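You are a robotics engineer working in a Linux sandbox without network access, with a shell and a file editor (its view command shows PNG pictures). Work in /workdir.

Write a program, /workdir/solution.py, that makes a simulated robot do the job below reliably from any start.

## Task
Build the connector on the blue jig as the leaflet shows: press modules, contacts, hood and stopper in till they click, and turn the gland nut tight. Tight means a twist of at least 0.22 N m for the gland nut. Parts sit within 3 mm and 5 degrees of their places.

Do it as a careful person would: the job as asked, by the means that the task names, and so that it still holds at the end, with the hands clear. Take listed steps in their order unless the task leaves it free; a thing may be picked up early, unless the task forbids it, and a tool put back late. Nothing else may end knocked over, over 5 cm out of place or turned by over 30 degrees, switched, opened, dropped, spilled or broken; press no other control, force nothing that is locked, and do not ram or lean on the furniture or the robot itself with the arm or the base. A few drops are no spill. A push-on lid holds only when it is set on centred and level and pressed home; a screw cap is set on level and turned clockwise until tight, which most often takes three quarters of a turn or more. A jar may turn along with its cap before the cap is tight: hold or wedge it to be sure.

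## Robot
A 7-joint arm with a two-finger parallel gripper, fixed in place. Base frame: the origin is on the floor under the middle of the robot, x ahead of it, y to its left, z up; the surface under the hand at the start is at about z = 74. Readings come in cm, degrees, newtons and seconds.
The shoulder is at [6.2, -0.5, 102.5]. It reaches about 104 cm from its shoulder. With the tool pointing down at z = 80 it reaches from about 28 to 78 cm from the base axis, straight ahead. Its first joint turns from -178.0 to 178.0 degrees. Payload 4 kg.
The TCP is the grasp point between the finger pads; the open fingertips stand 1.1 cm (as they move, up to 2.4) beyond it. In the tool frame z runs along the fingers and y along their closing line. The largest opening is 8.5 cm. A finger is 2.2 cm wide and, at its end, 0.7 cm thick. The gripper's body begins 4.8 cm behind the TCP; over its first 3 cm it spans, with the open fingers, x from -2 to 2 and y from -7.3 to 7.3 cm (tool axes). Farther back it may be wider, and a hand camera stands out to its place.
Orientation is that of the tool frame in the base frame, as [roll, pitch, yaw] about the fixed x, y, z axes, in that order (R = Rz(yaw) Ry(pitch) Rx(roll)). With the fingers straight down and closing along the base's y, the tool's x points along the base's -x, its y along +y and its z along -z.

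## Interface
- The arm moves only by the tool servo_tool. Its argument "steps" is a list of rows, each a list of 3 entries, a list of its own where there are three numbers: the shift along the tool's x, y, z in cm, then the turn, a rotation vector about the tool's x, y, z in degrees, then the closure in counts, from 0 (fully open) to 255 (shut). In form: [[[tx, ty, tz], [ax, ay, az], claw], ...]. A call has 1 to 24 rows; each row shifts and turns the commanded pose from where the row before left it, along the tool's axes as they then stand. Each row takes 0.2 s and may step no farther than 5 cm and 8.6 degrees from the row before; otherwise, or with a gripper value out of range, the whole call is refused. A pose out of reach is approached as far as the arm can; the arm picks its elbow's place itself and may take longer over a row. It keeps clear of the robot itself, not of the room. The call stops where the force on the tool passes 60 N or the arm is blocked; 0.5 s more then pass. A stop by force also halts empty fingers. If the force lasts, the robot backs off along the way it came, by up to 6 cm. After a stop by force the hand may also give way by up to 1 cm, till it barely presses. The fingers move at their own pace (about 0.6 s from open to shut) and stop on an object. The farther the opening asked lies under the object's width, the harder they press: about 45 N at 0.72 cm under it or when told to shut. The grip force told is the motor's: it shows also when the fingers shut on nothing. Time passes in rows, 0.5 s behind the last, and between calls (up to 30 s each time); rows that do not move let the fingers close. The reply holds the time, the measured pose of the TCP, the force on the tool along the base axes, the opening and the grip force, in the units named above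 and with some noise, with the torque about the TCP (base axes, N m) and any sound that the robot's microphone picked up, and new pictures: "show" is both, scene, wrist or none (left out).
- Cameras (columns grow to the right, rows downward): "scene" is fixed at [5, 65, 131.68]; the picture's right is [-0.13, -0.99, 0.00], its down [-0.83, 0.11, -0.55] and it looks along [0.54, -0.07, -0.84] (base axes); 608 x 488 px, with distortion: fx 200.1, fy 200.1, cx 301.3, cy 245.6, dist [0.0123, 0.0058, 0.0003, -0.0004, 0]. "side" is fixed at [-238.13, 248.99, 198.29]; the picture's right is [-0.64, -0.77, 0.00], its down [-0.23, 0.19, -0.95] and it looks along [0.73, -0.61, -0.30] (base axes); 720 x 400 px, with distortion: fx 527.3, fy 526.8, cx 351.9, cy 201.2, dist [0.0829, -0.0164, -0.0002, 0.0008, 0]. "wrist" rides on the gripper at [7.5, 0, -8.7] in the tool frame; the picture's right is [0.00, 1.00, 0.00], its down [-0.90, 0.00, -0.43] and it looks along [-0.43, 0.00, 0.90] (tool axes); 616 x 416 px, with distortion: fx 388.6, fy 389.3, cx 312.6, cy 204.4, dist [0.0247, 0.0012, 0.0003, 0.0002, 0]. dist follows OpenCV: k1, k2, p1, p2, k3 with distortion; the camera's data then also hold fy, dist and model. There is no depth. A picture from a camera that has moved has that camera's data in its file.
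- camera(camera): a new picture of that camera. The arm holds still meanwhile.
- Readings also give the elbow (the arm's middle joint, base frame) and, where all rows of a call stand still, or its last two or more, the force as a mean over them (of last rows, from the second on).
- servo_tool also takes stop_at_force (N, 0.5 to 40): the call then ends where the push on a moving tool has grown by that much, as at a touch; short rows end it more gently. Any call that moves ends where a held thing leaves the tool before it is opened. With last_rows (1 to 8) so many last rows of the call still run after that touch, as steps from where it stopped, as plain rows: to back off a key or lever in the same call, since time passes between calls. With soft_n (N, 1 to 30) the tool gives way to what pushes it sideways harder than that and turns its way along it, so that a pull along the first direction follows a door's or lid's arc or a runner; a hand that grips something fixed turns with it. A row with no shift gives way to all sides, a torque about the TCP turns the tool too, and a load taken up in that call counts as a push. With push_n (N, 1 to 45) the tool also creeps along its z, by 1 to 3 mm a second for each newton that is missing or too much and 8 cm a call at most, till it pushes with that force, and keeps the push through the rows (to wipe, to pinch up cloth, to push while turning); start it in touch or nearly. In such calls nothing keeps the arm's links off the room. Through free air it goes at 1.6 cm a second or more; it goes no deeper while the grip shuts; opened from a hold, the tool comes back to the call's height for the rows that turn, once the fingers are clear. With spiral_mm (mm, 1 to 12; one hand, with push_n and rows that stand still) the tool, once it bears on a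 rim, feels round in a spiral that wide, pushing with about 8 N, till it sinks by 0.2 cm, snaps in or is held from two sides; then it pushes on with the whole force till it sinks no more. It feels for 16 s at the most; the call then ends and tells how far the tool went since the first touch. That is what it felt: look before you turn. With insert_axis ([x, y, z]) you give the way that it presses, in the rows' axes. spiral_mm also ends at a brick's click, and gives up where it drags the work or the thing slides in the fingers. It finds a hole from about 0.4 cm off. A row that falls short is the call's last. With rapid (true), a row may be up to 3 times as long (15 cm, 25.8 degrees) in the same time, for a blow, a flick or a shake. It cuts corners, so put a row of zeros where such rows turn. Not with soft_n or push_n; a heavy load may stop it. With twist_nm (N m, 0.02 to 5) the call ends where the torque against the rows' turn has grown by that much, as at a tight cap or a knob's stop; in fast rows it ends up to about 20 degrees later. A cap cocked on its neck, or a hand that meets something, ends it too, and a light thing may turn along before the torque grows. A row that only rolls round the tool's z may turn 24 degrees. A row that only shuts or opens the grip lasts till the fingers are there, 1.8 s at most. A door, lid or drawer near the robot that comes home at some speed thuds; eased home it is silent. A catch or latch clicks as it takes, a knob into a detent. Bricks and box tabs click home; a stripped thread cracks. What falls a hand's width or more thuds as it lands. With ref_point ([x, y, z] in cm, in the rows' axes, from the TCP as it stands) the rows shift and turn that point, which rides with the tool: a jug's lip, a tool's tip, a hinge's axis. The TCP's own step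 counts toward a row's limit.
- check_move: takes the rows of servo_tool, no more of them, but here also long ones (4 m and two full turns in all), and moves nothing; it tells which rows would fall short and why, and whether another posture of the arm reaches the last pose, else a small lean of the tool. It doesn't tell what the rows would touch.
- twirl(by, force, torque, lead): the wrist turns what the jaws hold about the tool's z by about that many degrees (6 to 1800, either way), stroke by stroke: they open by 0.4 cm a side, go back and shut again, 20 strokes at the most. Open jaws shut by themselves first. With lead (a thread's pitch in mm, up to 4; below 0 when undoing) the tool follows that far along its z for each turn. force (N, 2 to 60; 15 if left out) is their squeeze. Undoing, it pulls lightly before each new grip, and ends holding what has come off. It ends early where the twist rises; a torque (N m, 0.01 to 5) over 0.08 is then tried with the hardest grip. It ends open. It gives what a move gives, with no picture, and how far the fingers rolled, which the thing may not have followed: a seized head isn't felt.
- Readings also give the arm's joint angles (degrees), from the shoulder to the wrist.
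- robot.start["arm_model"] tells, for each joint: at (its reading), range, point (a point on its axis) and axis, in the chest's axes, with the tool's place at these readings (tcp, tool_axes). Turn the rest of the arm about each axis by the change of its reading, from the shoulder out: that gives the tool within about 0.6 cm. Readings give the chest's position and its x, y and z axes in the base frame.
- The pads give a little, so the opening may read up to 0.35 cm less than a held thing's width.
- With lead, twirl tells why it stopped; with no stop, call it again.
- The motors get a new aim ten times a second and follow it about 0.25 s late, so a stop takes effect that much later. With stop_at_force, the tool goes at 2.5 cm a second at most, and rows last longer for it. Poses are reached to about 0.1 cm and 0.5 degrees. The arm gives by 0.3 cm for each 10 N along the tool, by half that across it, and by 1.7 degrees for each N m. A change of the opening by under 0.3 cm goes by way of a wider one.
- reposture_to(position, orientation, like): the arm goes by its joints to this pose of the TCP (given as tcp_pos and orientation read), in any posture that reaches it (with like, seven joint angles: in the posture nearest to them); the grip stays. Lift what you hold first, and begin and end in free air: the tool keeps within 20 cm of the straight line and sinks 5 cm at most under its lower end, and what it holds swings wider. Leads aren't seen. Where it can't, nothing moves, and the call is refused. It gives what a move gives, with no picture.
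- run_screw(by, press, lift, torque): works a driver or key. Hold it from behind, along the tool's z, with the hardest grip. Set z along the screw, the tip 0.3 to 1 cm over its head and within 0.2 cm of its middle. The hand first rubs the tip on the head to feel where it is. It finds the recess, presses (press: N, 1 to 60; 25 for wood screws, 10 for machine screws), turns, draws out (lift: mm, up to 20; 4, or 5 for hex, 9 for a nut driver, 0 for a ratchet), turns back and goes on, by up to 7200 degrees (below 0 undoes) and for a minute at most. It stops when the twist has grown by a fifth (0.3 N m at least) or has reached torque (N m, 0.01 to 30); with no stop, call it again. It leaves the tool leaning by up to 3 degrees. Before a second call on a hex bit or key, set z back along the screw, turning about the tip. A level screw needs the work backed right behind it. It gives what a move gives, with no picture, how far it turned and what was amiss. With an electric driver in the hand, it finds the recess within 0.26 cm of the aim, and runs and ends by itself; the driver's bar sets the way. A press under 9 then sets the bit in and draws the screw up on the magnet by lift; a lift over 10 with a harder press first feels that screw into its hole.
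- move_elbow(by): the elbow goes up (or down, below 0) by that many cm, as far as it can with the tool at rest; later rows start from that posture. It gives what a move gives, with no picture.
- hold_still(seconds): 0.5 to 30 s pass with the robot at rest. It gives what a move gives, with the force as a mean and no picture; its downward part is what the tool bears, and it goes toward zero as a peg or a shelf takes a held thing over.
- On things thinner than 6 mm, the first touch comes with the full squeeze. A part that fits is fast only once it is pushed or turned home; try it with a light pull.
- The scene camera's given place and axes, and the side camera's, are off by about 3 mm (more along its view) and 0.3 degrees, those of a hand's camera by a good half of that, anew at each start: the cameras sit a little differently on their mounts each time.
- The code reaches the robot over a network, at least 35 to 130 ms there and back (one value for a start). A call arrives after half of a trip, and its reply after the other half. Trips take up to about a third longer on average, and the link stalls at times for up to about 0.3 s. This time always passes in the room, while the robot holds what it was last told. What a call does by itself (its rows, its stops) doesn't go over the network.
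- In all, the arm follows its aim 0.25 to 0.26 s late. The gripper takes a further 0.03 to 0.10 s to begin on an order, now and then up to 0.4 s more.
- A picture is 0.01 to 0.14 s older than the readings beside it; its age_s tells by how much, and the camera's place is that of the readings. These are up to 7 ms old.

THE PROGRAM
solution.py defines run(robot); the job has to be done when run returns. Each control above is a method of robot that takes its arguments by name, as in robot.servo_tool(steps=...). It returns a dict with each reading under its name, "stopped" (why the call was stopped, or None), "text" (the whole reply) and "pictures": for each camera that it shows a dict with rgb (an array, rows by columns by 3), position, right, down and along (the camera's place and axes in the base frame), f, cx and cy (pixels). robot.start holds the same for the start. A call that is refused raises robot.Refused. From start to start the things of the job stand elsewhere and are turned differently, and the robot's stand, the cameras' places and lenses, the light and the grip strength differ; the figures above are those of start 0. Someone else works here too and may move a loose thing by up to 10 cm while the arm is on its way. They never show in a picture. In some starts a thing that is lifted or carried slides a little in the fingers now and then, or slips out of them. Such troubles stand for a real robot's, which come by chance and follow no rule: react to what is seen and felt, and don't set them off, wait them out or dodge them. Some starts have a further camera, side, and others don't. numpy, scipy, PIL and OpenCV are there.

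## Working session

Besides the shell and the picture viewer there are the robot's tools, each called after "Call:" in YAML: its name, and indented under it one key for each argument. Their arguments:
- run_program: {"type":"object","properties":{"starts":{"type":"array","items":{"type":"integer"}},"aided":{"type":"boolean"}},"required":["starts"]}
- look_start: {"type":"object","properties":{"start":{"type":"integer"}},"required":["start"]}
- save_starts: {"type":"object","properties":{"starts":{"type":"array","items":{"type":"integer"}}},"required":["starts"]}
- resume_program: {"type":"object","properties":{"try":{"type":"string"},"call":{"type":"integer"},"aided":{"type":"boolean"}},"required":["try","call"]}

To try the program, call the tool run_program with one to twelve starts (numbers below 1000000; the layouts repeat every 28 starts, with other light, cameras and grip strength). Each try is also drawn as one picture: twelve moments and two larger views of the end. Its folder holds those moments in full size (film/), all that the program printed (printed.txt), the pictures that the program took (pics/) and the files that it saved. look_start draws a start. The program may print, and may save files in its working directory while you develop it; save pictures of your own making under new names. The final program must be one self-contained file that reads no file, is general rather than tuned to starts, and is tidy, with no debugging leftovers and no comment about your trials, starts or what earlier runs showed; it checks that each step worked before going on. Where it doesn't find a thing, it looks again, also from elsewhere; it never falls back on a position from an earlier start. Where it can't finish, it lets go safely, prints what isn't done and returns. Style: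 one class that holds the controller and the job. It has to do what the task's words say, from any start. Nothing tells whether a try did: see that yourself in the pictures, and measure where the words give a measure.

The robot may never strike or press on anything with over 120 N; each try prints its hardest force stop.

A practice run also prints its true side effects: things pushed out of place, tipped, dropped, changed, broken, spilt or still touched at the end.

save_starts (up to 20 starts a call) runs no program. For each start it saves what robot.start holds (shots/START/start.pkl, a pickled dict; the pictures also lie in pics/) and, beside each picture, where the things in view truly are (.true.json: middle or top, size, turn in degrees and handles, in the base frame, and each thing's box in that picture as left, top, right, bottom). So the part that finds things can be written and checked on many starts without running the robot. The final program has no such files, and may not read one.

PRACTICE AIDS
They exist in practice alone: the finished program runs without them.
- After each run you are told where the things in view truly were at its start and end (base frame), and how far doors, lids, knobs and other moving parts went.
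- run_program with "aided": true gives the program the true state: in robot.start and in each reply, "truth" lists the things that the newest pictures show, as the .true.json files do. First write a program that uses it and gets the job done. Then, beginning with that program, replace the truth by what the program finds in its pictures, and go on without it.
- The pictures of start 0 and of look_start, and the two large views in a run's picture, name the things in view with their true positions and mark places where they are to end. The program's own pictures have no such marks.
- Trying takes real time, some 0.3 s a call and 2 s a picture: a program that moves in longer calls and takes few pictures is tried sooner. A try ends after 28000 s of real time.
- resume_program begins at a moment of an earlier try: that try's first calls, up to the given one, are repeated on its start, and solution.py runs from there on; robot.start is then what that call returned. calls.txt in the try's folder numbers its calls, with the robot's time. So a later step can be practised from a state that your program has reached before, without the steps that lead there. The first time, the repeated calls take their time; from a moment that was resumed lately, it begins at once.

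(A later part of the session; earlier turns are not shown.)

```bash
cd /workdir && sed -n 290,352p src/p0_head.py; sed -n 1,330p src/p3_job.py
```

```text
def joined(kind, part, seat):
    """A kind with a part added at a seat."""
    def moved(prism):
        return prism._replace(x=prism.x + seat[0], y=prism.y + seat[1], z0=prism.z0 + seat[2], z1=prism.z1 + seat[2])
    return kind._replace(solids=kind.solids + [moved(prism) for prism in part.solids],
                         outlines=kind.outlines + [o._replace(prism=moved(o.prism)) for o in part.outlines])


def lookalikes(colour):
    """The colours of other things that may pass for a colour."""
    return ("paper", "grey", "white") if colour in ("grey", "white") else ("paper", colour)


def sort_of(name):
    return name.split()[0]


def fingertip(opening):
    """How far the fingertips stand beyond the TCP."""
    return np.sqrt(5.715 ** 2 - (opening / 2 - 0.6) ** 2) - 3.32


inverse = np.linalg.inv
UP = np.array([0, 0, 1.0])
DOWN = np.diag([1.0, -1, -1, 1])
CAMERA = shift(7.5, 0, -8.7) @ turn(y=-25.46) @ turn(z=90)
MAST_AZIMUTH = 84.0  # farther left, a raised arm meets the robot's own mast


class Trouble(Exception):
    """A step did not work out."""


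class Defeat(Exception):
    """A step did not work out, try as the robot might."""


class ConnectorBuilder:
    """The controller and the job."""

    def __init__(self, robot):
        self.robot = robot
        self.arm = robot.start["arm_model"]
        self.chest = shift(*robot.start["chest position"])
        self.chest[:3, :3] = np.array(robot.start["chest axes"]).T
        self.shoulder = carry(self.chest, np.array(self.arm["point"][0]))
        self.mount = CAMERA
        self.balance = np.ones(3)
        self.table_z = 74.0
        self.table = None
        self.room = []
        self.things = {}
        self.kinds = dict(KINDS)
        self.fitted = []  # the parts that are home, with their seats
        self.astray = set()  # parts that may have fallen
        self.misses = []  # grasps that did not work
        self.second_look = False  # whether the part last taken up may yet be taken to stand in its place
        self.turns = 0  # how often the housing was turned round
        self.held = None
        self.claw = 0
        self.clicked = False
        self.take(robot.start)

    def viewpoint(self, point, far, swing=0, slant=0, bearing=0):
        """A pose from which to see a point from about that far, if there is one. The hand is swung round the upright
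        and slanted toward the robot, or toward a bearing beside it."""
        wishes = product((0, 6, 14), range(-120, 121, 30), range(-30, 41, 10))
        for more, yaw, tilt in sorted(wishes, key=lambda w: w[0] / 6 + abs(w[1] - swing) / 50 + abs(w[2] - slant) / 14):
            eye = shift(*point) @ turn(z=self.azimuth(point) + bearing) @ turn(y=-tilt) @ shift(z=far + more)
            pose = eye @ turn(z=yaw) @ turn(y=-20) @ DOWN @ shift(*-self.mount[:3, 3])
            sight = np.linspace(point, eye[:3, 3], 20)[3:]
            by_mast = self.azimuth(carry(pose, -30 * UP)) > max(MAST_AZIMUTH, self.azimuth(point) + 3)
            if (not by_mast and self.solve(pose) is not None and self.clearance([pose], 8.5, load=self.held) > 3
                    and self.gap(self.bodies(set(self.things) - {"leaflet"}), sight).min() > 1):
                return pose
        return None

    def look_at(self, point, *wishes):
        """Pictures of a point, from as many of the viewpoints wished for as there is room for."""
        views = []
        for wish in wishes:
            pose = self.viewpoint(point, *wish)
            if pose is not None:
                self.travel(pose)
                views.append(self.snap())
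        return views

    def middle(self, name):
        thing = self.things[name]
        if name in self.astray or name != "leaflet" and not is_upright(thing.pose):
            return carry(thing.pose, UP * top(thing.kind) / 2)
        return carry(thing.pose, UP * thing.kind.spots[0, 2])

    def looks(self, name):
        """Near pictures of a thing where it is taken to be; of a big one from two sides."""
        wishes = [(27, -50, 20), (27, 50, -10)] if is_big(self.things[name].kind) else [(22, 0, 0)]
        return self.look_at(self.middle(name), *wishes)

    def look_round(self, point, far):
        return self.look_at(point, (far, -30, 30, 60), (far, 0, -30, 0), (far, 30, 30, -60))

    def searches(self, name):
        """Pictures in which to seek a thing, ever farther afield, with the place and the radius to seek it in."""
        if name in self.things:
            point = self.middle(name)
            if name not in self.astray:
                yield self.looks(name), point, 14
            yield self.look_round(point, 32), point, 15
        yield self.sweep(), None, 120
        depth, half = self.table_size / 2
        for point in carry(self.table, grid((-depth / 2, depth / 2), np.linspace(10 - half, half - 10, 5), 0)):
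            if self.gap(self.bodies(set(self.things) - {"leaflet"}), point) > 3:
                yield self.look_at(point, (34,)), point, 18

    def locate(self, name):
        """Finds a thing afresh, and returns near pictures of it. A small part that is not plainly seen to stand
        is sought again as one that may have toppled."""
        if not self.held:
            self.open_to(8.5, move=False)
        if name == "stopper":  # from above, it looks the same either end up
            self.astray.add(name)
        big = is_big(KINDS[sort_of(name)])
        for views, point, radius in self.searches(name):
            fallen = name in self.astray
            found = views and self.find(views, name, point, radius, fallen)
            if found and (fallen or point is None or np.linalg.norm(self.middle(name) - point) > 3):
                near = self.look_round(self.middle(name), 23 + 4 * big) if fallen else self.looks(name)
                views = near if len(near) > 2 * fallen else views + near
                found = self.find(views, name, self.middle(name), 4, fallen)
            if not (big or fallen or found and self.things[name].score > 0.85):
                self.astray.add(name)
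            elif found:
                for other in {"housing", "hood"} & set(self.things) - {name}:
                    if apart(self.things[other].pose, self.things[name].pose) < 16:
                        self.find(views, other, self.middle(other), 4)
                self.astray.discard(name)
                self.note_room()
                return views
        if sort_of(name) in FITTINGS:
            self.astray.add(name)
        raise Trouble(f"the {name} is not to be found")

    def take_stock(self):
        """Finds the things on the table and sets the camera's place on the hand right."""
        views = self.sweep()
        if not self.find(views, "leaflet") and not self.find(self.sweep(), "leaflet"):
            raise Trouble("the leaflet is not to be found")
        if not self.find(views, "jig"):
            self.locate("jig")
        self.find_parts(views)
        self.calibrate()
        for name in set(self.things) - {"jig"}:
            thing = self.things[name]
            near = self.showing(views, thing.kind, thing.pose)
            thing.pose = self.refine(near, name, thing.pose, self.bodies([name]))[0]
        return self.read_leaflet(views)

    def find_parts(self, views):
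        """Seeks the parts, and the wooden stands where the parts that belong on them are."""
        for stand, names in (("rest", ("hood", "housing", "gasket")), ("block", COLOURS)):
            places = [self.middle(name) for name in names if self.find(views, name)]
            if places:
                self.find(views, stand, np.median(places, axis=0), 14)
        for name in ("nut", "grommet", "stopper"):
            self.find(views, name)

    def calibrate(self):
        """Fits the jig and the camera's place on the hand together, in pictures from all round."""
        for _ in range(3):
            views = self.look_at(self.middle("jig"), (27, -90, 0), (21, 0, 30), (20, 0, -20), (27, 90, 0))
            jig, mount = self.things["jig"], self.mount
            result = self.fit(views, [(jig.kind, jig.pose)], (1, 1, 0.04, 0, 0, 5), self.bodies(["jig"]),
                              (18, 12, 8, 5, 3, 2, 2), mount_spread=(0.3, 0.3, 0.4, 0.3, 0.3, 0.3))
            if result.match > 0.7:
                jig.pose = result.motion @ jig.pose
                self.table_z = self.table[2, 3] = jig.pose[2, 3]
                return
            self.mount = mount
            self.locate("jig")
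        raise Trouble("the jig cannot be measured")

    def read_leaflet(self, views):
        """The order of the modules in the leaflet's fourth picture, from the jig's -x end."""
        sheet = self.things["leaflet"].pose
        patch = grid((-0.2, 0, 0.2), (-0.25, 0, 0.25), 0)
        spots = np.c_[MODULE_SPOTS, np.zeros(4)][:, None] + patch
        for attempt in range(3):
            best = 0, ()
            for view, offset in product(views, grid(np.arange(-0.4, 0.5, 0.2), np.arange(-0.8, 0.9, 0.2), 0)):
                pixels = self.project(view, carry(sheet, spots + offset))
                share = {colour: self.lookup(self.shade(view, "grey" if colour == "white" else colour), pixels).mean(1)
                         for colour in COLOURS}
                for order in permutations(COLOURS):
                    best = max(best, (np.prod([share[colour][k] for k, colour in enumerate(order)]), order))
            if best[0] > 0.3:
                return best[1]
            views = self.look_at(carry(sheet, spots[1, 4]), (28, 30 * attempt, 40))
        raise Trouble("the leaflet cannot be read")

    def contacts(self):
        return [name for name in self.things if sort_of(name) == "contact"]

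    def find_contacts(self):
        """Notes down the contacts that stand in the block's holes; if it sees none, it looks from nearer."""
        for name in self.contacts():
            del self.things[name]
        views = self.locate("block")
        kind, line = KINDS["contact"], (np.arange(4) - 1.5) * CONTACT_PITCH
        block = self.things["block"].pose
        for _ in range(2):
            for k, hole in enumerate(grid(line, line, kind.levels[0])):
                pose, others = block @ shift(*hole), self.bodies()
                result = self.fit(views, [(kind, pose)], (0.3, 0.3, 0, 0, 0, 0), others)
                pose = result.motion @ pose
                if result.match > 0.5 and result.share > 0.25 and self.colour_share(views, kind, pose, others) > 0.4:
                    self.things[f"contact {k}"] = SimpleNamespace(kind=kind, pose=pose)
            if self.contacts():
                return
            quarters = carry(block, grid((-5, 5), (-5, 5), BLOCK_TOP))
            views = [view for point in quarters for view in self.look_at(point, (22,))]

    # ---------------------------------------------------------------- taking parts up

    def grasps(self, name, askew, tight):
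        """Ways to take a part, the handiest first, each with the fingertips' pose on it and the tool's roll."""
        fitting, part = FITTINGS[sort_of(name)], self.things[name].pose
        upended = part[2, 2] < -0.87
        by_stem = upended and name == "stopper"
        holds = STEM_HOLDS if by_stem else fitting.side_holds + fitting.spare_holds * tight if askew else fitting.holds
        leans, grasps = range(-171, 181, 9) if askew else LEANS, []
        for rank, hold in enumerate(holds):
            sides = (90, -90) if hold.by_ends else (0,)
            for yaw, side, lean in product(hold.yaws, sides, [lean for lean in leans if abs(lean) <= hold.lean]):
                sine = np.sin(np.radians(lean))
                place = shift(*hold.at, hold.low + (-1.1 if by_stem else 1.1) * abs(sine))
                across = shift(z=hold.width / 2) @ turn(z=yaw) @ turn(x=side)
                tips = across @ place if hold.by_ends else place @ turn(z=yaw)
                stubby = hold is HOOD_NECK or upended  # the tips go past its axis, to get enough of it
                tips = tips @ shift(x=hold.aside + 0.7 * sine * stubby) @ turn(y=-lean)
                for roll in hold.rolls:
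                    axes = part @ tips @ turn(x=roll)
                    slant = np.degrees(np.arccos(np.clip(axes[2, 2], -1, 1)))
                    if slant < MOST_SLANT and abs(axes[2, 1]) < 0.5:
                        swing = wrap(heading(axes[:3, 1]) - 90 - self.azimuth(part[:3, 3]))
                        missed = sum(3 + 4 * (np.linalg.norm(turn_of(inverse(miss.axes) @ axes)) < 25)
                                     for miss in self.misses if miss.name == name and miss.hold == hold)
                        cost = (2 * rank + missed + max(abs(lean) * (not tight), slant) / 8 + abs(roll) / 2.5
                                + max(abs(swing) / 200, abs(swing) / 5 - 26) + 3 * abs(axes[2, 1]) * (slant > 30))
                        grasps.append(SimpleNamespace(
                            name=name, kind=self.things[name].kind, cost=cost, hold=hold, yaw=yaw, lean=lean, roll=roll,
                            slant=slant, tips=tips, axes=axes, opening=hold.width + (0.7 if tight else 1.4),
                            askew=askew, tight=tight, awkward=tight or abs(lean) > MOST_SLANT, lost=False))
        return sorted(grasps, key=lambda grasp: grasp.cost)

    @staticmethod
    def bite(grasp):
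        """How far inside the pads' edges they bear on a round part."""
        solid = min(grasp.kind.solids, key=lambda prism: abs(2 * prism.r - grasp.hold.width))
        x, _, z = carry(grasp.grip, np.linspace(solid.z0 * UP, solid.z1 * UP, 20)).T
        return np.minimum(1.1 - np.abs(x), fingertip(grasp.hold.width) - z).max()

    def reach_for(self, grasp):
        """Works a grasp out for a part where it is. Returns the hand's way to it, or None if there is no room."""
        part, width, itself = self.things[grasp.name].pose, grasp.hold.width, [grasp.name]
        back, by_neck = DOWN @ shift(z=-fingertip(width)), grasp.hold is HOOD_NECK
        goal = part @ grasp.tips @ turn(x=grasp.roll) @ back
        deeper = 0.0
        if grasp.askew:
            deeper = min(0.6, self.clearance([shift(z=0.5) @ goal], width, itself, margin=-9) - 0.57)
            if deeper + 1.1 * abs(goal[2, 0]) < 0.22:
                return None
        tips = shift(*-deeper * part[2, :3] * (1, 1, not by_neck)) @ grasp.tips
        grasp.hand, grasp.approach = tips @ back, tips @ turn(x=grasp.roll) @ back
        grasp.grip, goal = inverse(grasp.hand), part @ grasp.approach
        if grasp.askew and not grasp.kind.period and not grasp.hold.by_ends:
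            bite = self.bite(grasp)
            if bite < (0.16 if grasp.tight or width < 1.5 else 0.32):
                return None
            grasp.cost += 15 * max(min(0.5, 0.38 * width) - bite, 0)
        grasp.way = -goal[:3, 2] if grasp.askew else UP
        poses = [shift(*far * grasp.way) @ goal for far in (0, 1, 2, LIFT)] + [shift(z=LIFT) @ goal]
        room = self.clearance(poses, grasp.opening, () if by_neck else itself, margin=0.0 if grasp.tight else 0.6)
        if room < (-0.06 if grasp.tight else 0.04 if grasp.askew else 0.13):
            return None
        return poses if all(self.solve(poses[k]) is not None for k in (0, -1)) else None

    def plan(self, name, seat):
        """Chooses how to hold a part where it is; if it can be, so that it can also be set on its seat."""
        best, settings = None, {}
        under = ["block", "rest"] if self.floor(name, self.middle(name)) else []
        for askew, tight in ((False, False), (True, False), (True, True))[not is_upright(self.things[name].pose):]:
            for grasp in self.grasps(name, askew, tight):
                if best and grasp.cost >= best.cost - 0.3:
                    break
                poses = self.reach_for(grasp)
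                if not poses:
                    continue
                room = self.clearance(poses, grasp.opening, [name, *under])
                grasp.cost += (8 if tight else 2) * max(0, 1 - room)
                key = grasp.hold, grasp.lean, grasp.yaw * bool(grasp.kind.period)
                if seat and key not in settings:
                    settings[key] = self.plan_setting(grasp, seat)
                if seat and settings[key]:
                    grasp.cost += settings[key].cost
                elif seat and not tight:  # it will be put down: stood up, but a contact only laid another way
                    grasp.cost += 12 + (sort_of(name) == "contact") * (grasp.slant - abs(grasp.lean)) / 8
                best = grasp if not best or grasp.cost < best.cost else best
            if best:
                return best
        self.astray.add(name)
        raise Trouble(f"no way to hold the {name}")

    def plan_setting(self, load, seat):
        """The best turn for a held part on its seat, and how far short of the seat the fingers have to stop."""
        fitting = FITTINGS[sort_of(load.name)]
        options = []
        for yaw in () if load.awkward else fitting.yaws:
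            across = sort_of(load.name) == "contact" and yaw not in SIDES
            yaw -= 0 if load.kind.period else load.yaw
            pose = self.things["jig"].pose @ shift(*seat) @ turn(z=yaw) @ load.hand
            roll = wrap(heading(pose[:3, 1]) + 90 - self.azimuth(pose[:3, 3]))
            backdrop = carry(inverse(self.table), pose[:3, 3] - 1.1 * (seat[2] + 7) * pose[:3, 0])
            dark = load.kind.colour == "black" and np.any(np.abs(backdrop[:2]) > self.table_size / 2)
            options.append((abs(roll) / 200 + 0.5 * dark + 2.5 * across, yaw, pose))
        best, others = None, set(self.things) - {"jig"}

        def is_clear(pose, z):
            return self.clearance([shift(z=z) @ pose], load.hold.width + 0.7, others) > 0.04

        for cost, yaw, pose in sorted(options, key=lambda option: option[0]):
            above = shift(z=fitting.mouth + 3) @ pose
            if (best and cost >= best.cost) or not is_clear(pose, fitting.stands):
                continue
            room = self.clearance([pose, above], load.hold.width + 1, [load.name, "jig"])
            if room > 0.5 and self.solve(pose) is not None and self.solve(above) is not None:
                short = next((z for z in np.arange(-0.7, fitting.stands, 0.1) if is_clear(pose, z)), fitting.stands)
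                cost += max(0, short - 1.2) + max(0, 2.5 - room)
                if not best or cost < best.cost:
                    best = SimpleNamespace(cost=cost, yaw=yaw, short=short)
        return best

    def track(self, name, views, spread=0.4, least=0.5):
        """Fits a thing to new pictures where it is taken to be, or close by. Returns whether it is there."""
        thing, others = self.things[name], self.bodies([name])
        leans = 1.5 if 0.87 < thing.pose[2, 2] < 0.9995 else 0
        spin = 3 if thing.kind.period or not is_upright(thing.pose) else 0

        def fitted(start):
            result = self.fit(views, [(thing.kind, start)], (spread, spread, 0.1 * leans, leans, leans, spin), others,
                              (14, 9, 5, 3, 2), frame=shift(*start[:3, 3]))
            return result.match, result.motion @ start

        match, pose = fitted(thing.pose)
        if match < 0.62:
            offsets = np.r_[ring(0.8, 0), ring(1.6, 0)[:8 * is_big(thing.kind)]]
            beside = max((fitted(shift(*offset) @ thing.pose) for offset in offsets), key=lambda fit: fit[0])
            match, pose = beside if beside[0] > match + 0.08 else (match, pose)
        if match < least or match < 0.72 and self.colour_share(views, thing.kind, pose, others) < 0.45:
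            return False
        thing.pose = pose
        return True

    def hover(self, name, seat):
        """Brings the open hand over a part and measures it there. Returns the grasp and its depth."""
        confirmed = False
        for _ in range(3):
            load = self.plan(name, seat)
            part = self.things[name].pose
            goal = part @ load.approach
            width = load.hold.width
            tips = carry(goal, grid((-1.1, 1.1), (-width / 2, width / 2), fingertip(width)))
            depth = np.max(carry(part, skin(load.kind)) @ load.way) - np.min(tips @ load.way)
            self.open_to(load.opening, move=False)
            far = depth + 2.5 + 2 * is_big(load.kind)
            self.misses.append(load)
            self.travel(self.raised(shift(*far * load.way) @ goal, 0))
            self.misses.pop()
            if self.track(name, [self.snap()], least=0.7 if name == "stopper" else 0.5) or confirmed:
                return load, depth
            if load.askew:
                self.astray.add(name)
            elif sort_of(name) == "contact":
                self.find_contacts()
                break
            self.locate(name)
            confirmed = apart(self.things[name].pose, part) < 0.3
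        raise Trouble(f"the {name} is not where it was")

    def pick(self, name, seat=None):
        """Takes a part up."""
        if name not in self.things or name in self.astray or name in ("housing", "hood"):
            self.locate(name)
        load, depth = self.hover(name, seat)
```

```bash
cd /workdir && sed -n 330,743p src/p3_job.py; cat final_tail.py
```

```text
        load, depth = self.hover(name, seat)
        goal = self.things[name].pose @ load.approach
        self.misses.append(load)
        if load.askew or not is_big(load.kind) and sort_of(name) != "contact":
            self.astray.add(name)  # a grasp that fails may topple it
        self.sink(goal, (depth + 0.6,), slack=0.08 if load.tight else 0.2, way=load.way)
        if self.lower(goal, 0.1, 6, 0.35, load.way) and self.over(goal, load.way) > 0.3:
            raise Trouble(f"the fingers touched something beside the {name}")
        self.sink(goal, (), slack=0.12, way=load.way)
        miss = inverse(self.tool) @ goal
        self.open_to(0)
        if abs(self.reading["grip_width"] - load.hold.width) > 0.4:
            raise Trouble(f"the fingers did not shut on the {name}")
        self.misses.pop()
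        self.astray.discard(name)
        load.grip = load.taken = shift(miss[0, 3], 0, miss[2, 3]) @ turn(y=turn_of(miss)[1]) @ inverse(load.hand)
        del self.things[name]
        load.attitude = shift(*-self.tool[:3, 3]) @ self.tool
        self.held, self.clicked, self.second_look = load, False, True
        self.lift(LIFT)
        self.check_grip()

    def holds(self):
        gone = self.held.lost or "left the tool" in str(self.reading["stopped"])
        return self.reading["grip_width"] > 0.7 * self.held.hold.width - 0.2 and not gone

    def check_grip(self):
        if not self.holds():
            raise Trouble(f"the {self.held.name} has left the fingers")

    def check_hold(self):
        """Takes a picture and measures how the part lies in the fingers, where it may have slid down and swung."""
        self.check_grip()
        load, view = self.held, self.snap()
        frame, best = self.tool @ shift(z=1.5), (0.0, None)
        loose = load.askew and load.hold.width < 2 or load.hold is HOOD_NECK
        leaning = abs(load.lean) > 32
        for drop, swing in SLIDES:
            if abs(swing) > 20 * drop + 24 * leaning:
                continue
            spread = ((0.08, 0.05, 0.15, 2, 2, 2) if loose else (0.2, 0.05, 0.3, 0, 4, 0) if swing or leaning
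                      else (0.05, 0.05, 0.3, 0, 1, 0))
            pose = shift(z=-drop) @ frame @ turn(y=swing) @ inverse(frame) @ self.tool @ load.taken
            result = self.fit([view], [(load.kind, pose)], spread, [], in_hand=True, frame=frame)
            doubt = bool(drop or swing) * (0.11 + 0.02 * drop + abs(swing) / 500 + 2 / max(result.count, 1))
            best = max(best, (result.match - doubt, result.motion @ pose), key=lambda fit: fit[0])
            if best[0] > 0.8:
                break
        load.grip = inverse(self.tool) @ best[1] if best[0] > 0.5 else load.taken
        if np.linalg.norm(turn_of(load.grip @ inverse(load.taken))) > 14:
            load.taken, load.awkward = load.grip, True
        load.lost = load.hold.width < 0.3 and best[0] < 0.3  # the opening does not tell so thin a hold from none
        self.check_grip()
        return view

    # ---------------------------------------------------------------- setting parts in

    def measure_assembly(self, view, hover):
        """Measures the assembly past the part in the hand, from where that hides it least."""
        jig = self.things["jig"]

        def shown(pose):
            moved = SimpleNamespace(**{**vars(view), "tool": pose})
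            points, _, outward, _ = self.contour(moved, jig.kind, jig.pose)
            return self.in_sight(moved, points + 0.06 * outward, self.bodies(), view.free).sum()

        if not is_big(self.held.kind) and self.track("jig", [view], 0.3):
            return True
        poses = [shift(*hover[:3, 1] * side + (0, 0, up)) @ hover
                 for side, up in ((8, 1), (-8, 1), (11, 6), (-11, 6), (7, 12), (-7, 12))]
        poses = [pose for pose in poses if self.solve(pose) is not None
                 and self.clearance([pose], self.reading["grip_width"], load=self.held) > 1.5]
        for pose in sorted(poses, key=lambda pose: apart(pose, hover) - shown(pose) / 3)[:2]:
            self.travel(pose)
            if self.track("jig", [self.snap()], 0.3):
                return True
        return False

    def bring(self, seat):
        """Carries the held part over its seat and measures both. Returns the plan for setting it."""
        load, fitting = self.held, FITTINGS[sort_of(self.held.name)]
        for _ in range(3):
            setting = self.plan_setting(load, seat)
            if not setting:
                raise Trouble(f"no way to set the {load.name}")
            height = max(fitting.mouth, top(self.kinds["jig"]) - seat[2]) + 2.5
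            hover = shift(z=height) @ self.seated(seat, setting.yaw)
            self.travel(hover)
            view = self.check_hold()
            if not load.awkward and not self.measure_assembly(view, hover):
                before = self.things["jig"].pose
                self.locate("jig")
                if np.abs(self.things["jig"].pose - before).max() > 0.3:
                    continue
            if apart(self.tool, hover) > 2:
                self.travel(hover)
                self.check_hold()
            if load.awkward:
                raise Trouble(f"the {load.name} has swung in the fingers")
            return setting
        raise Trouble("the assembly cannot be measured")

    def seated(self, seat, yaw):
        """The tool's pose when the held part is on its seat."""
        return self.things["jig"].pose @ shift(*seat) @ turn(z=yaw) @ inverse(self.held.grip)

    def let_go(self):
        load = self.held
        self.open_to(load.hold.width + 0.7)
        self.things[load.name] = SimpleNamespace(kind=load.kind, pose=self.tool @ load.grip)
        self.held = None

    def free_place(self):
        """A pose in which to set the held part on the table, so that it is easy to take up again:
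        upright if it can stand so, else on its side, else as it lay."""
        load, opening = self.held, self.held.hold.width + 1.4
        lean = np.degrees(np.arctan2(load.grip[0, 2], -load.grip[2, 2]))
        tilts = () if load.tight else (90, -90, 0) if sort_of(load.name) == "contact" else (0, 90, -90)
        hands = [turn(y=tilt - lean) @ DOWN for tilt in tilts if abs(lean - tilt) < MOST_SLANT + 5]
        places = grid(*(np.arange(3 - half, half - 3, 2) for half in self.table_size / 2), 0)
        for attitude in hands + [load.attitude]:
            options = []
            for hand in (turn(z=yaw) @ attitude for yaw in range(0, 360, 15)):
                foot = places[:, None] + carry(hand @ load.grip, skin(load.kind)[::3]) * (1, 1, 0) + 0.7 * UP
                room = np.minimum(self.gap(self.bodies(), carry(self.table, foot), 7.0).min(1),
                                  (self.table_size / 2 - np.abs(foot[..., :2])).min((1, 2)) - 1)
                for place, spare in zip(places[room > 1], room[room > 1]):
                    pose = self.table @ shift(*place) @ hand
                    roll = wrap(heading(pose[:3, 1]) + 90 - self.azimuth(pose[:3, 3]))
                    strain = max(abs(np.linalg.norm((pose[:3, 3] - self.shoulder)[:2]) - 52) - 12, 0)
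                    options.append((apart(pose, self.tool) - 6 * spare + abs(roll) / 15 + 3 * strain, pose))
            options.sort(key=lambda option: option[0])
            for _, pose in options[:600:2] + options[600::len(options) // 300 + 1]:
                axis = (pose @ load.grip)[:3, 2]
                bearing = heading(-axis) if abs(axis[2]) < 0.7 else heading(pose[:3, 1]) + 90
                again = shift(*pose[:3, 3] + 2.5 * UP) @ turn(z=bearing) @ turn(y=-45 * (axis[2] < 0.7)) @ DOWN
                poses = [shift(z=-self.height(pose)) @ pose, again]
                above = [shift(z=LIFT) @ pose for pose in poses]
                if all(self.solve(pose) is not None for pose in poses + above) and self.clearance(above, opening) > 2:
                    return poses[0]
        raise Trouble(f"no place to put the {load.name} down")

    def put_down(self):
        """Sets the held part on a free place on the table."""
        name, goal = self.held.name, self.free_place()
        self.travel(shift(z=LIFT) @ goal)
        self.check_hold()
        goal = shift(z=-self.height(goal)) @ goal
        self.sink(goal, (1.2,), slack=0.5)
        self.lower(goal, -0.6, 3, 0.2)
        self.let_go()
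        self.line(self.tool @ shift(z=-top(self.things[name].kind) - 0.5), 1.0)
        self.astray.add(name)

    def insert(self, seat):
        """Sets the held part in, as far as the fingers can follow it, and lets go of it."""
        load, fitting = self.held, FITTINGS[sort_of(self.held.name)]
        setting = self.bring(seat)
        goal = self.seated(seat, setting.yaw)
        unslid = self.things["jig"].pose @ shift(*seat) @ load.hand
        force = 16 if fitting.clicks and not load.askew else 8
        self.sink(goal, (fitting.mouth + 1.1, fitting.mouth + 0.45), load.grip[:3, 3])
        self.clicked = False
        stuck = felt_round = False
        for _ in range(6):
            self.check_grip()
            left = self.over(goal)
            if self.clicked or left < fitting.stands + 0.2 or stuck and felt_round:
                break
            if stuck:
                self.send([self.tool] * 8, push_n=force, insert_axis=(-self.tool[2, :3]).tolist(), spiral_mm=4)
                stuck, felt_round = False, True
            else:
                self.lower(unslid, setting.short + 0.15, force, 0.22)
                stuck = left - self.over(goal) < 0.12
        dragged = (self.tool - goal)[:2, 3]
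        if not self.clicked and self.over(goal) > fitting.stands + 0.3:
            raise Trouble(f"the {load.name} does not go in")
        if np.linalg.norm(dragged) > 0.45:
            self.things["jig"].pose = shift(*dragged) @ self.things["jig"].pose
        self.let_go()
        self.astray.add(load.name)

    def hand_over(self, point, opening, roll=0):
        """The upright tool's pose with its fingertips at a point; roll is counted from the arm's own direction."""
        return shift(*point) @ turn(z=self.azimuth(point) + roll) @ DOWN @ shift(z=-fingertip(opening))

    def press(self, name, seat, force):
        """Presses a part down with the shut fingers. Returns how far it is still over its seat."""
        part = self.things[name]
        crown = carry(self.things["jig"].pose, np.add(seat, (0, 0, top(part.kind))))
        goal = self.hand_over(crown, 0, heading(self.tool[:3, 1]) + 90 - self.azimuth(crown))
        start = max(part.pose[2, 3] + top(part.kind) - crown[2], 0) + 0.9
        self.lift(start + 0.3 - self.over(goal))
        self.open_to(0)
        self.sink(goal, (start,), slack=0.15)
        self.lower(goal, -1.2, force, 0.2)
        left = self.over(goal)
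        part.pose = self.things["jig"].pose @ shift(*seat) @ shift(z=left)
        self.lift(2)
        return left

    def lies_on(self, name, seat, view):
        """Whether a picture from above shows a part in its place, or so little over it that it stands by itself."""
        self.track("jig", [view], 0.3)
        kind, stands, others = self.things[name].kind, FITTINGS[sort_of(name)].stands, self.bodies([name])
        for height in np.arange(0, stands, 1.0):
            pose = self.things["jig"].pose @ shift(*seat) @ shift(z=height)
            result = self.fit([view], [(kind, pose)], (0.1, 0.1, 0.3, 1, 1, 0.5), others, (4, 3, 2))
            if (result.match > 0.6 and np.all(np.abs(result.change) < (0.25, 0.25, 0.8, 2.8, 2.8, 2))
                    and self.colour_share([view], kind, result.motion @ pose, others) > 0.45):
                self.things[name].pose = result.motion @ pose
                return True
        return False

    def tighten(self, seat):
        """Turns the nut clockwise, stroke by stroke, till it has twice stood up to the twist asked for."""
        hold = FITTINGS["nut"].holds[0]
        point = carry(self.things["jig"].pose, np.add(seat, (0, 0, hold.low)))
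        for first, count in ((96, 24), (130, 12), (-34, 12)):
            stroke = [self.hand_over(point, hold.width, first - 8 * k) for k in range(count + 1)]
            if self.clearance(stroke, hold.width + 1.2, ["jig", "nut"]) > 1:
                break
        else:
            raise Trouble("no room to turn the nut")
        if self.tool[2, 2] > -0.995 or apart(self.tool, stroke[0]) > 2:
            self.lift(LIFT)
            self.travel(shift(z=LIFT) @ stroke[0])
        for _ in range(300 // count):
            self.open_to(hold.width + 1.2, move=False)
            self.roll_to(stroke[0])
            self.open_to(0)
            if abs(self.reading["grip_width"] - hold.width) > 0.4:
                raise Trouble("the fingers did not shut on the nut")
            resists = self.send([self.tool @ turn(z=8 * k) for k in range(1, count + 1)], push_n=8,
                                twist_nm=0.4 * NUT_TWIST)
            self.open_to(hold.width + 1.2)
            self.mind_elbow()
            if resists and self.twist(stroke[0], hold) and self.twist(stroke[0], hold):
                self.lift(LIFT)
                return
        raise Trouble("the nut does not get tight")

    def roll_to(self, pose):
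        """Rolls the open hand about its own axis, the way that keeps the wrist in its range, and comes to a pose."""
        rolls = [wrap(heading(tool[:3, 1]) + 90 - self.azimuth(pose[:3, 3])) for tool in (self.tool, pose)]
        turns = np.linspace(rolls[0] - rolls[1], 0, int(abs(rolls[0] - rolls[1]) / 22) + 2)
        self.line(pose @ turn(z=-turns[0]))
        if self.send([self.tool @ turn(z=turns[0] - angle) for angle in turns[1:]]):
            raise Trouble("stopped while turning back: " + self.reading["stopped"])
        self.sink(pose, (), slack=0.1)

    def twist(self, pose, hold):
        """Takes a fresh grip on the nut and turns it slowly. Returns whether the twist rose to what is asked."""
        self.roll_to(pose)
        self.open_to(0)
        stopped = self.send([self.tool @ turn(z=2 * k) for k in range(1, 25)], push_n=8, twist_nm=NUT_TWIST)
        self.open_to(hold.width + 1.2)
        return bool(stopped) and "torque" in stopped

    def make_fast(self, name, seat):
        """Brings a part that stands in its place home, and checks that it is."""
        if name == "nut":
            self.tighten(seat)
            seat = np.subtract(seat, (0, 0, NUT_TRAVEL))
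            home = abs(self.press(name, seat, 6)) < 0.4
        elif name == "grommet":
            home = abs(self.press(name, seat, 10)) < 0.25
        elif not FITTINGS[sort_of(name)].clicks:
            self.lift(4)
            self.open_to(8.5, move=False)
            self.lift(3)
            home = self.lies_on(name, seat, self.snap())
        elif self.clicked:
            self.lift(top(self.things[name].kind) + 0.5)
            home = True
        else:
            for force in (22, 35):
                level = abs(self.press(name, seat, force)) < 0.4
                home = level and self.clicked
                if home:
                    break
            if level and not home and self.fitted[-1][0] == "gasket":
                self.astray.discard(name)
                self.turn_housing(name)
                return
        if not home:
            raise Trouble(f"the {name} is not home")
        self.astray.discard(name)
        del self.things[name]
        self.fitted.append((name, seat))
        self.note_assembly()

    def note_assembly(self):
        kind = KINDS["jig"]
        for name, seat in self.fitted:
            kind = joined(kind, KINDS[sort_of(name)], seat)
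        self.kinds["jig"] = self.things["jig"].kind = kind

    # ---------------------------------------------------------------- the job

    def steps(self, order):
        """The leaflet's steps as parts and their seats in the jig's frame."""
        cells = [(k - 1.5) * CELL_PITCH for k in range(4)]
        return [("housing", (0, 0, JIG_TOP)), ("gasket", (0, 0, 3.8)),
                *((colour, (x, 0, 2.0)) for colour, x in zip(order, cells)),
                *(("contact", (x, y, 4.4)) for x in cells for y in (-HOLE_Y, HOLE_Y)),
                ("hood", (0, 0, 4.5)), ("grommet", (0, 0, 10.95)), ("nut", (0, 0, 12.1)), ("stopper", (0, 0, 12.55))]

    def turn_housing(self, module):
        """The cells are keyed, and the housing looks the same from both sides. A first module that goes all the way
        in without a click shows it to be the wrong way round: the parts come off, to be fitted anew."""
        self.turns += 1
        if self.turns > 2:
            raise Trouble(f"the {module} module does not click")
        print("The first module does not click: turning the housing round.")
        self.keep_trying(self.set_aside, module)
        for _ in range(2):
            name, seat = self.fitted.pop()
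            self.note_assembly()
            pose = self.things["jig"].pose @ shift(*seat) @ turn(z=180)
            self.things[name] = SimpleNamespace(kind=KINDS[name], pose=pose)
            if name == "gasket":
                self.keep_trying(self.set_aside, name)

    def set_aside(self, name):
        if not self.held:
            self.pick(name)
        self.put_down()

    def next_contact(self):
        """The contact to fit next: one that has fallen, else the nearest."""
        fallen = [name for name in self.astray if sort_of(name) == "contact"]
        if not fallen and not self.contacts():
            self.find_contacts()
        names = fallen or sorted(self.contacts(), key=lambda name: apart(self.things[name].pose, self.tool))
        if not names:
            self.astray.add("contact")
        return names[0] if names else "contact"

    def has_landed(self, name, seat):
        """Whether a part that was last seen near its seat stands in its place."""
        point = carry(self.things["jig"].pose, np.add(seat, (0, 0, top(KINDS[sort_of(name)]))))
        if not (self.second_look or name == "nut") or name not in self.astray & set(self.things):
            return False
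        self.second_look = False
        if np.linalg.norm((self.middle(name) - point)[:2]) > 4:
            return False
        self.open_to(8.5, move=False)
        views = self.look_at(point, (22, 0, 30))
        if not self.track("jig", views, 0.3):
            self.locate("jig")
        if not views or not self.lies_on(name, seat, views[0]):
            return False
        point = carry(self.things["jig"].pose, np.add(seat, (0, 0, top(KINDS[sort_of(name)]))))
        self.travel(self.hand_over(point + 5 * UP, 8.5))
        return True

    def do_step(self, sort, seat):
        """Takes a part, sets it on its seat and makes it fast. One that lies awkwardly is first put down elsewhere."""
        name = self.held.name if self.held else self.next_contact() if sort == "contact" else sort
        if not self.has_landed(name, seat):
            for _ in range(3):
                if not self.held:
                    self.pick(name, seat)
                if self.plan_setting(self.held, seat):
                    break
                self.put_down()
            else:
                raise Trouble(f"no way to set the {name}")
            self.insert(seat)
        self.make_fast(name, seat)

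    def keep_trying(self, action, *arguments):
        """Runs an action; after a mishap it backs off and runs it anew."""
        for attempt in range(1, 9):
            try:
                return action(*arguments)
            except (Trouble, self.robot.Refused) as trouble:
                print(f"Trouble: {trouble}")
                self.back_off(put_down=attempt % 2 == 0)
        raise Defeat("the step fails again and again")

    def back_off(self, put_down):
        """Draws the hand up after a mishap, and notes a part that has left it."""
        if self.held and not self.holds():
            name = self.held.name
            self.let_go()
            self.things[name].pose[2, 3] = self.table_z + self.floor(name, self.things[name].pose[:3, 3])
            self.astray.add(name)
        elif not self.held and self.claw == 255 and self.reading["grip_width"] > 0.3:
            self.open_to(min(self.reading["grip_width"] + 1, 8.5))
        self.line(shift(z=np.clip(14 - self.height(self.tool), 0, 5)) @ self.tool, 1.0)
        if self.held and put_down:
            try:
                self.put_down()
            except (Trouble, self.robot.Refused):
                self.back_off(put_down=False)

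    def build(self):
        """Does the whole job, and ends with the hand empty and clear."""
        steps = self.steps(COLOURS)
        try:
            steps = self.steps(self.keep_trying(self.take_stock))
            while len(self.fitted) < len(steps):
                self.keep_trying(self.do_step, *steps[len(self.fitted)])
            print("The connector is built.")
        except Defeat as defeat:
            print(f"Giving up: {defeat}. Not fitted:", ", ".join(name for name, _ in steps[len(self.fitted):]))
        self.back_off(put_down=True)
        if self.held:
            self.lower(self.tool, -self.height(self.tool), 3, 0.3)
            self.let_go()
        self.line(self.raised(self.tool, 10), 1.5)


def run(robot):
    ConnectorBuilder(robot).build()
```

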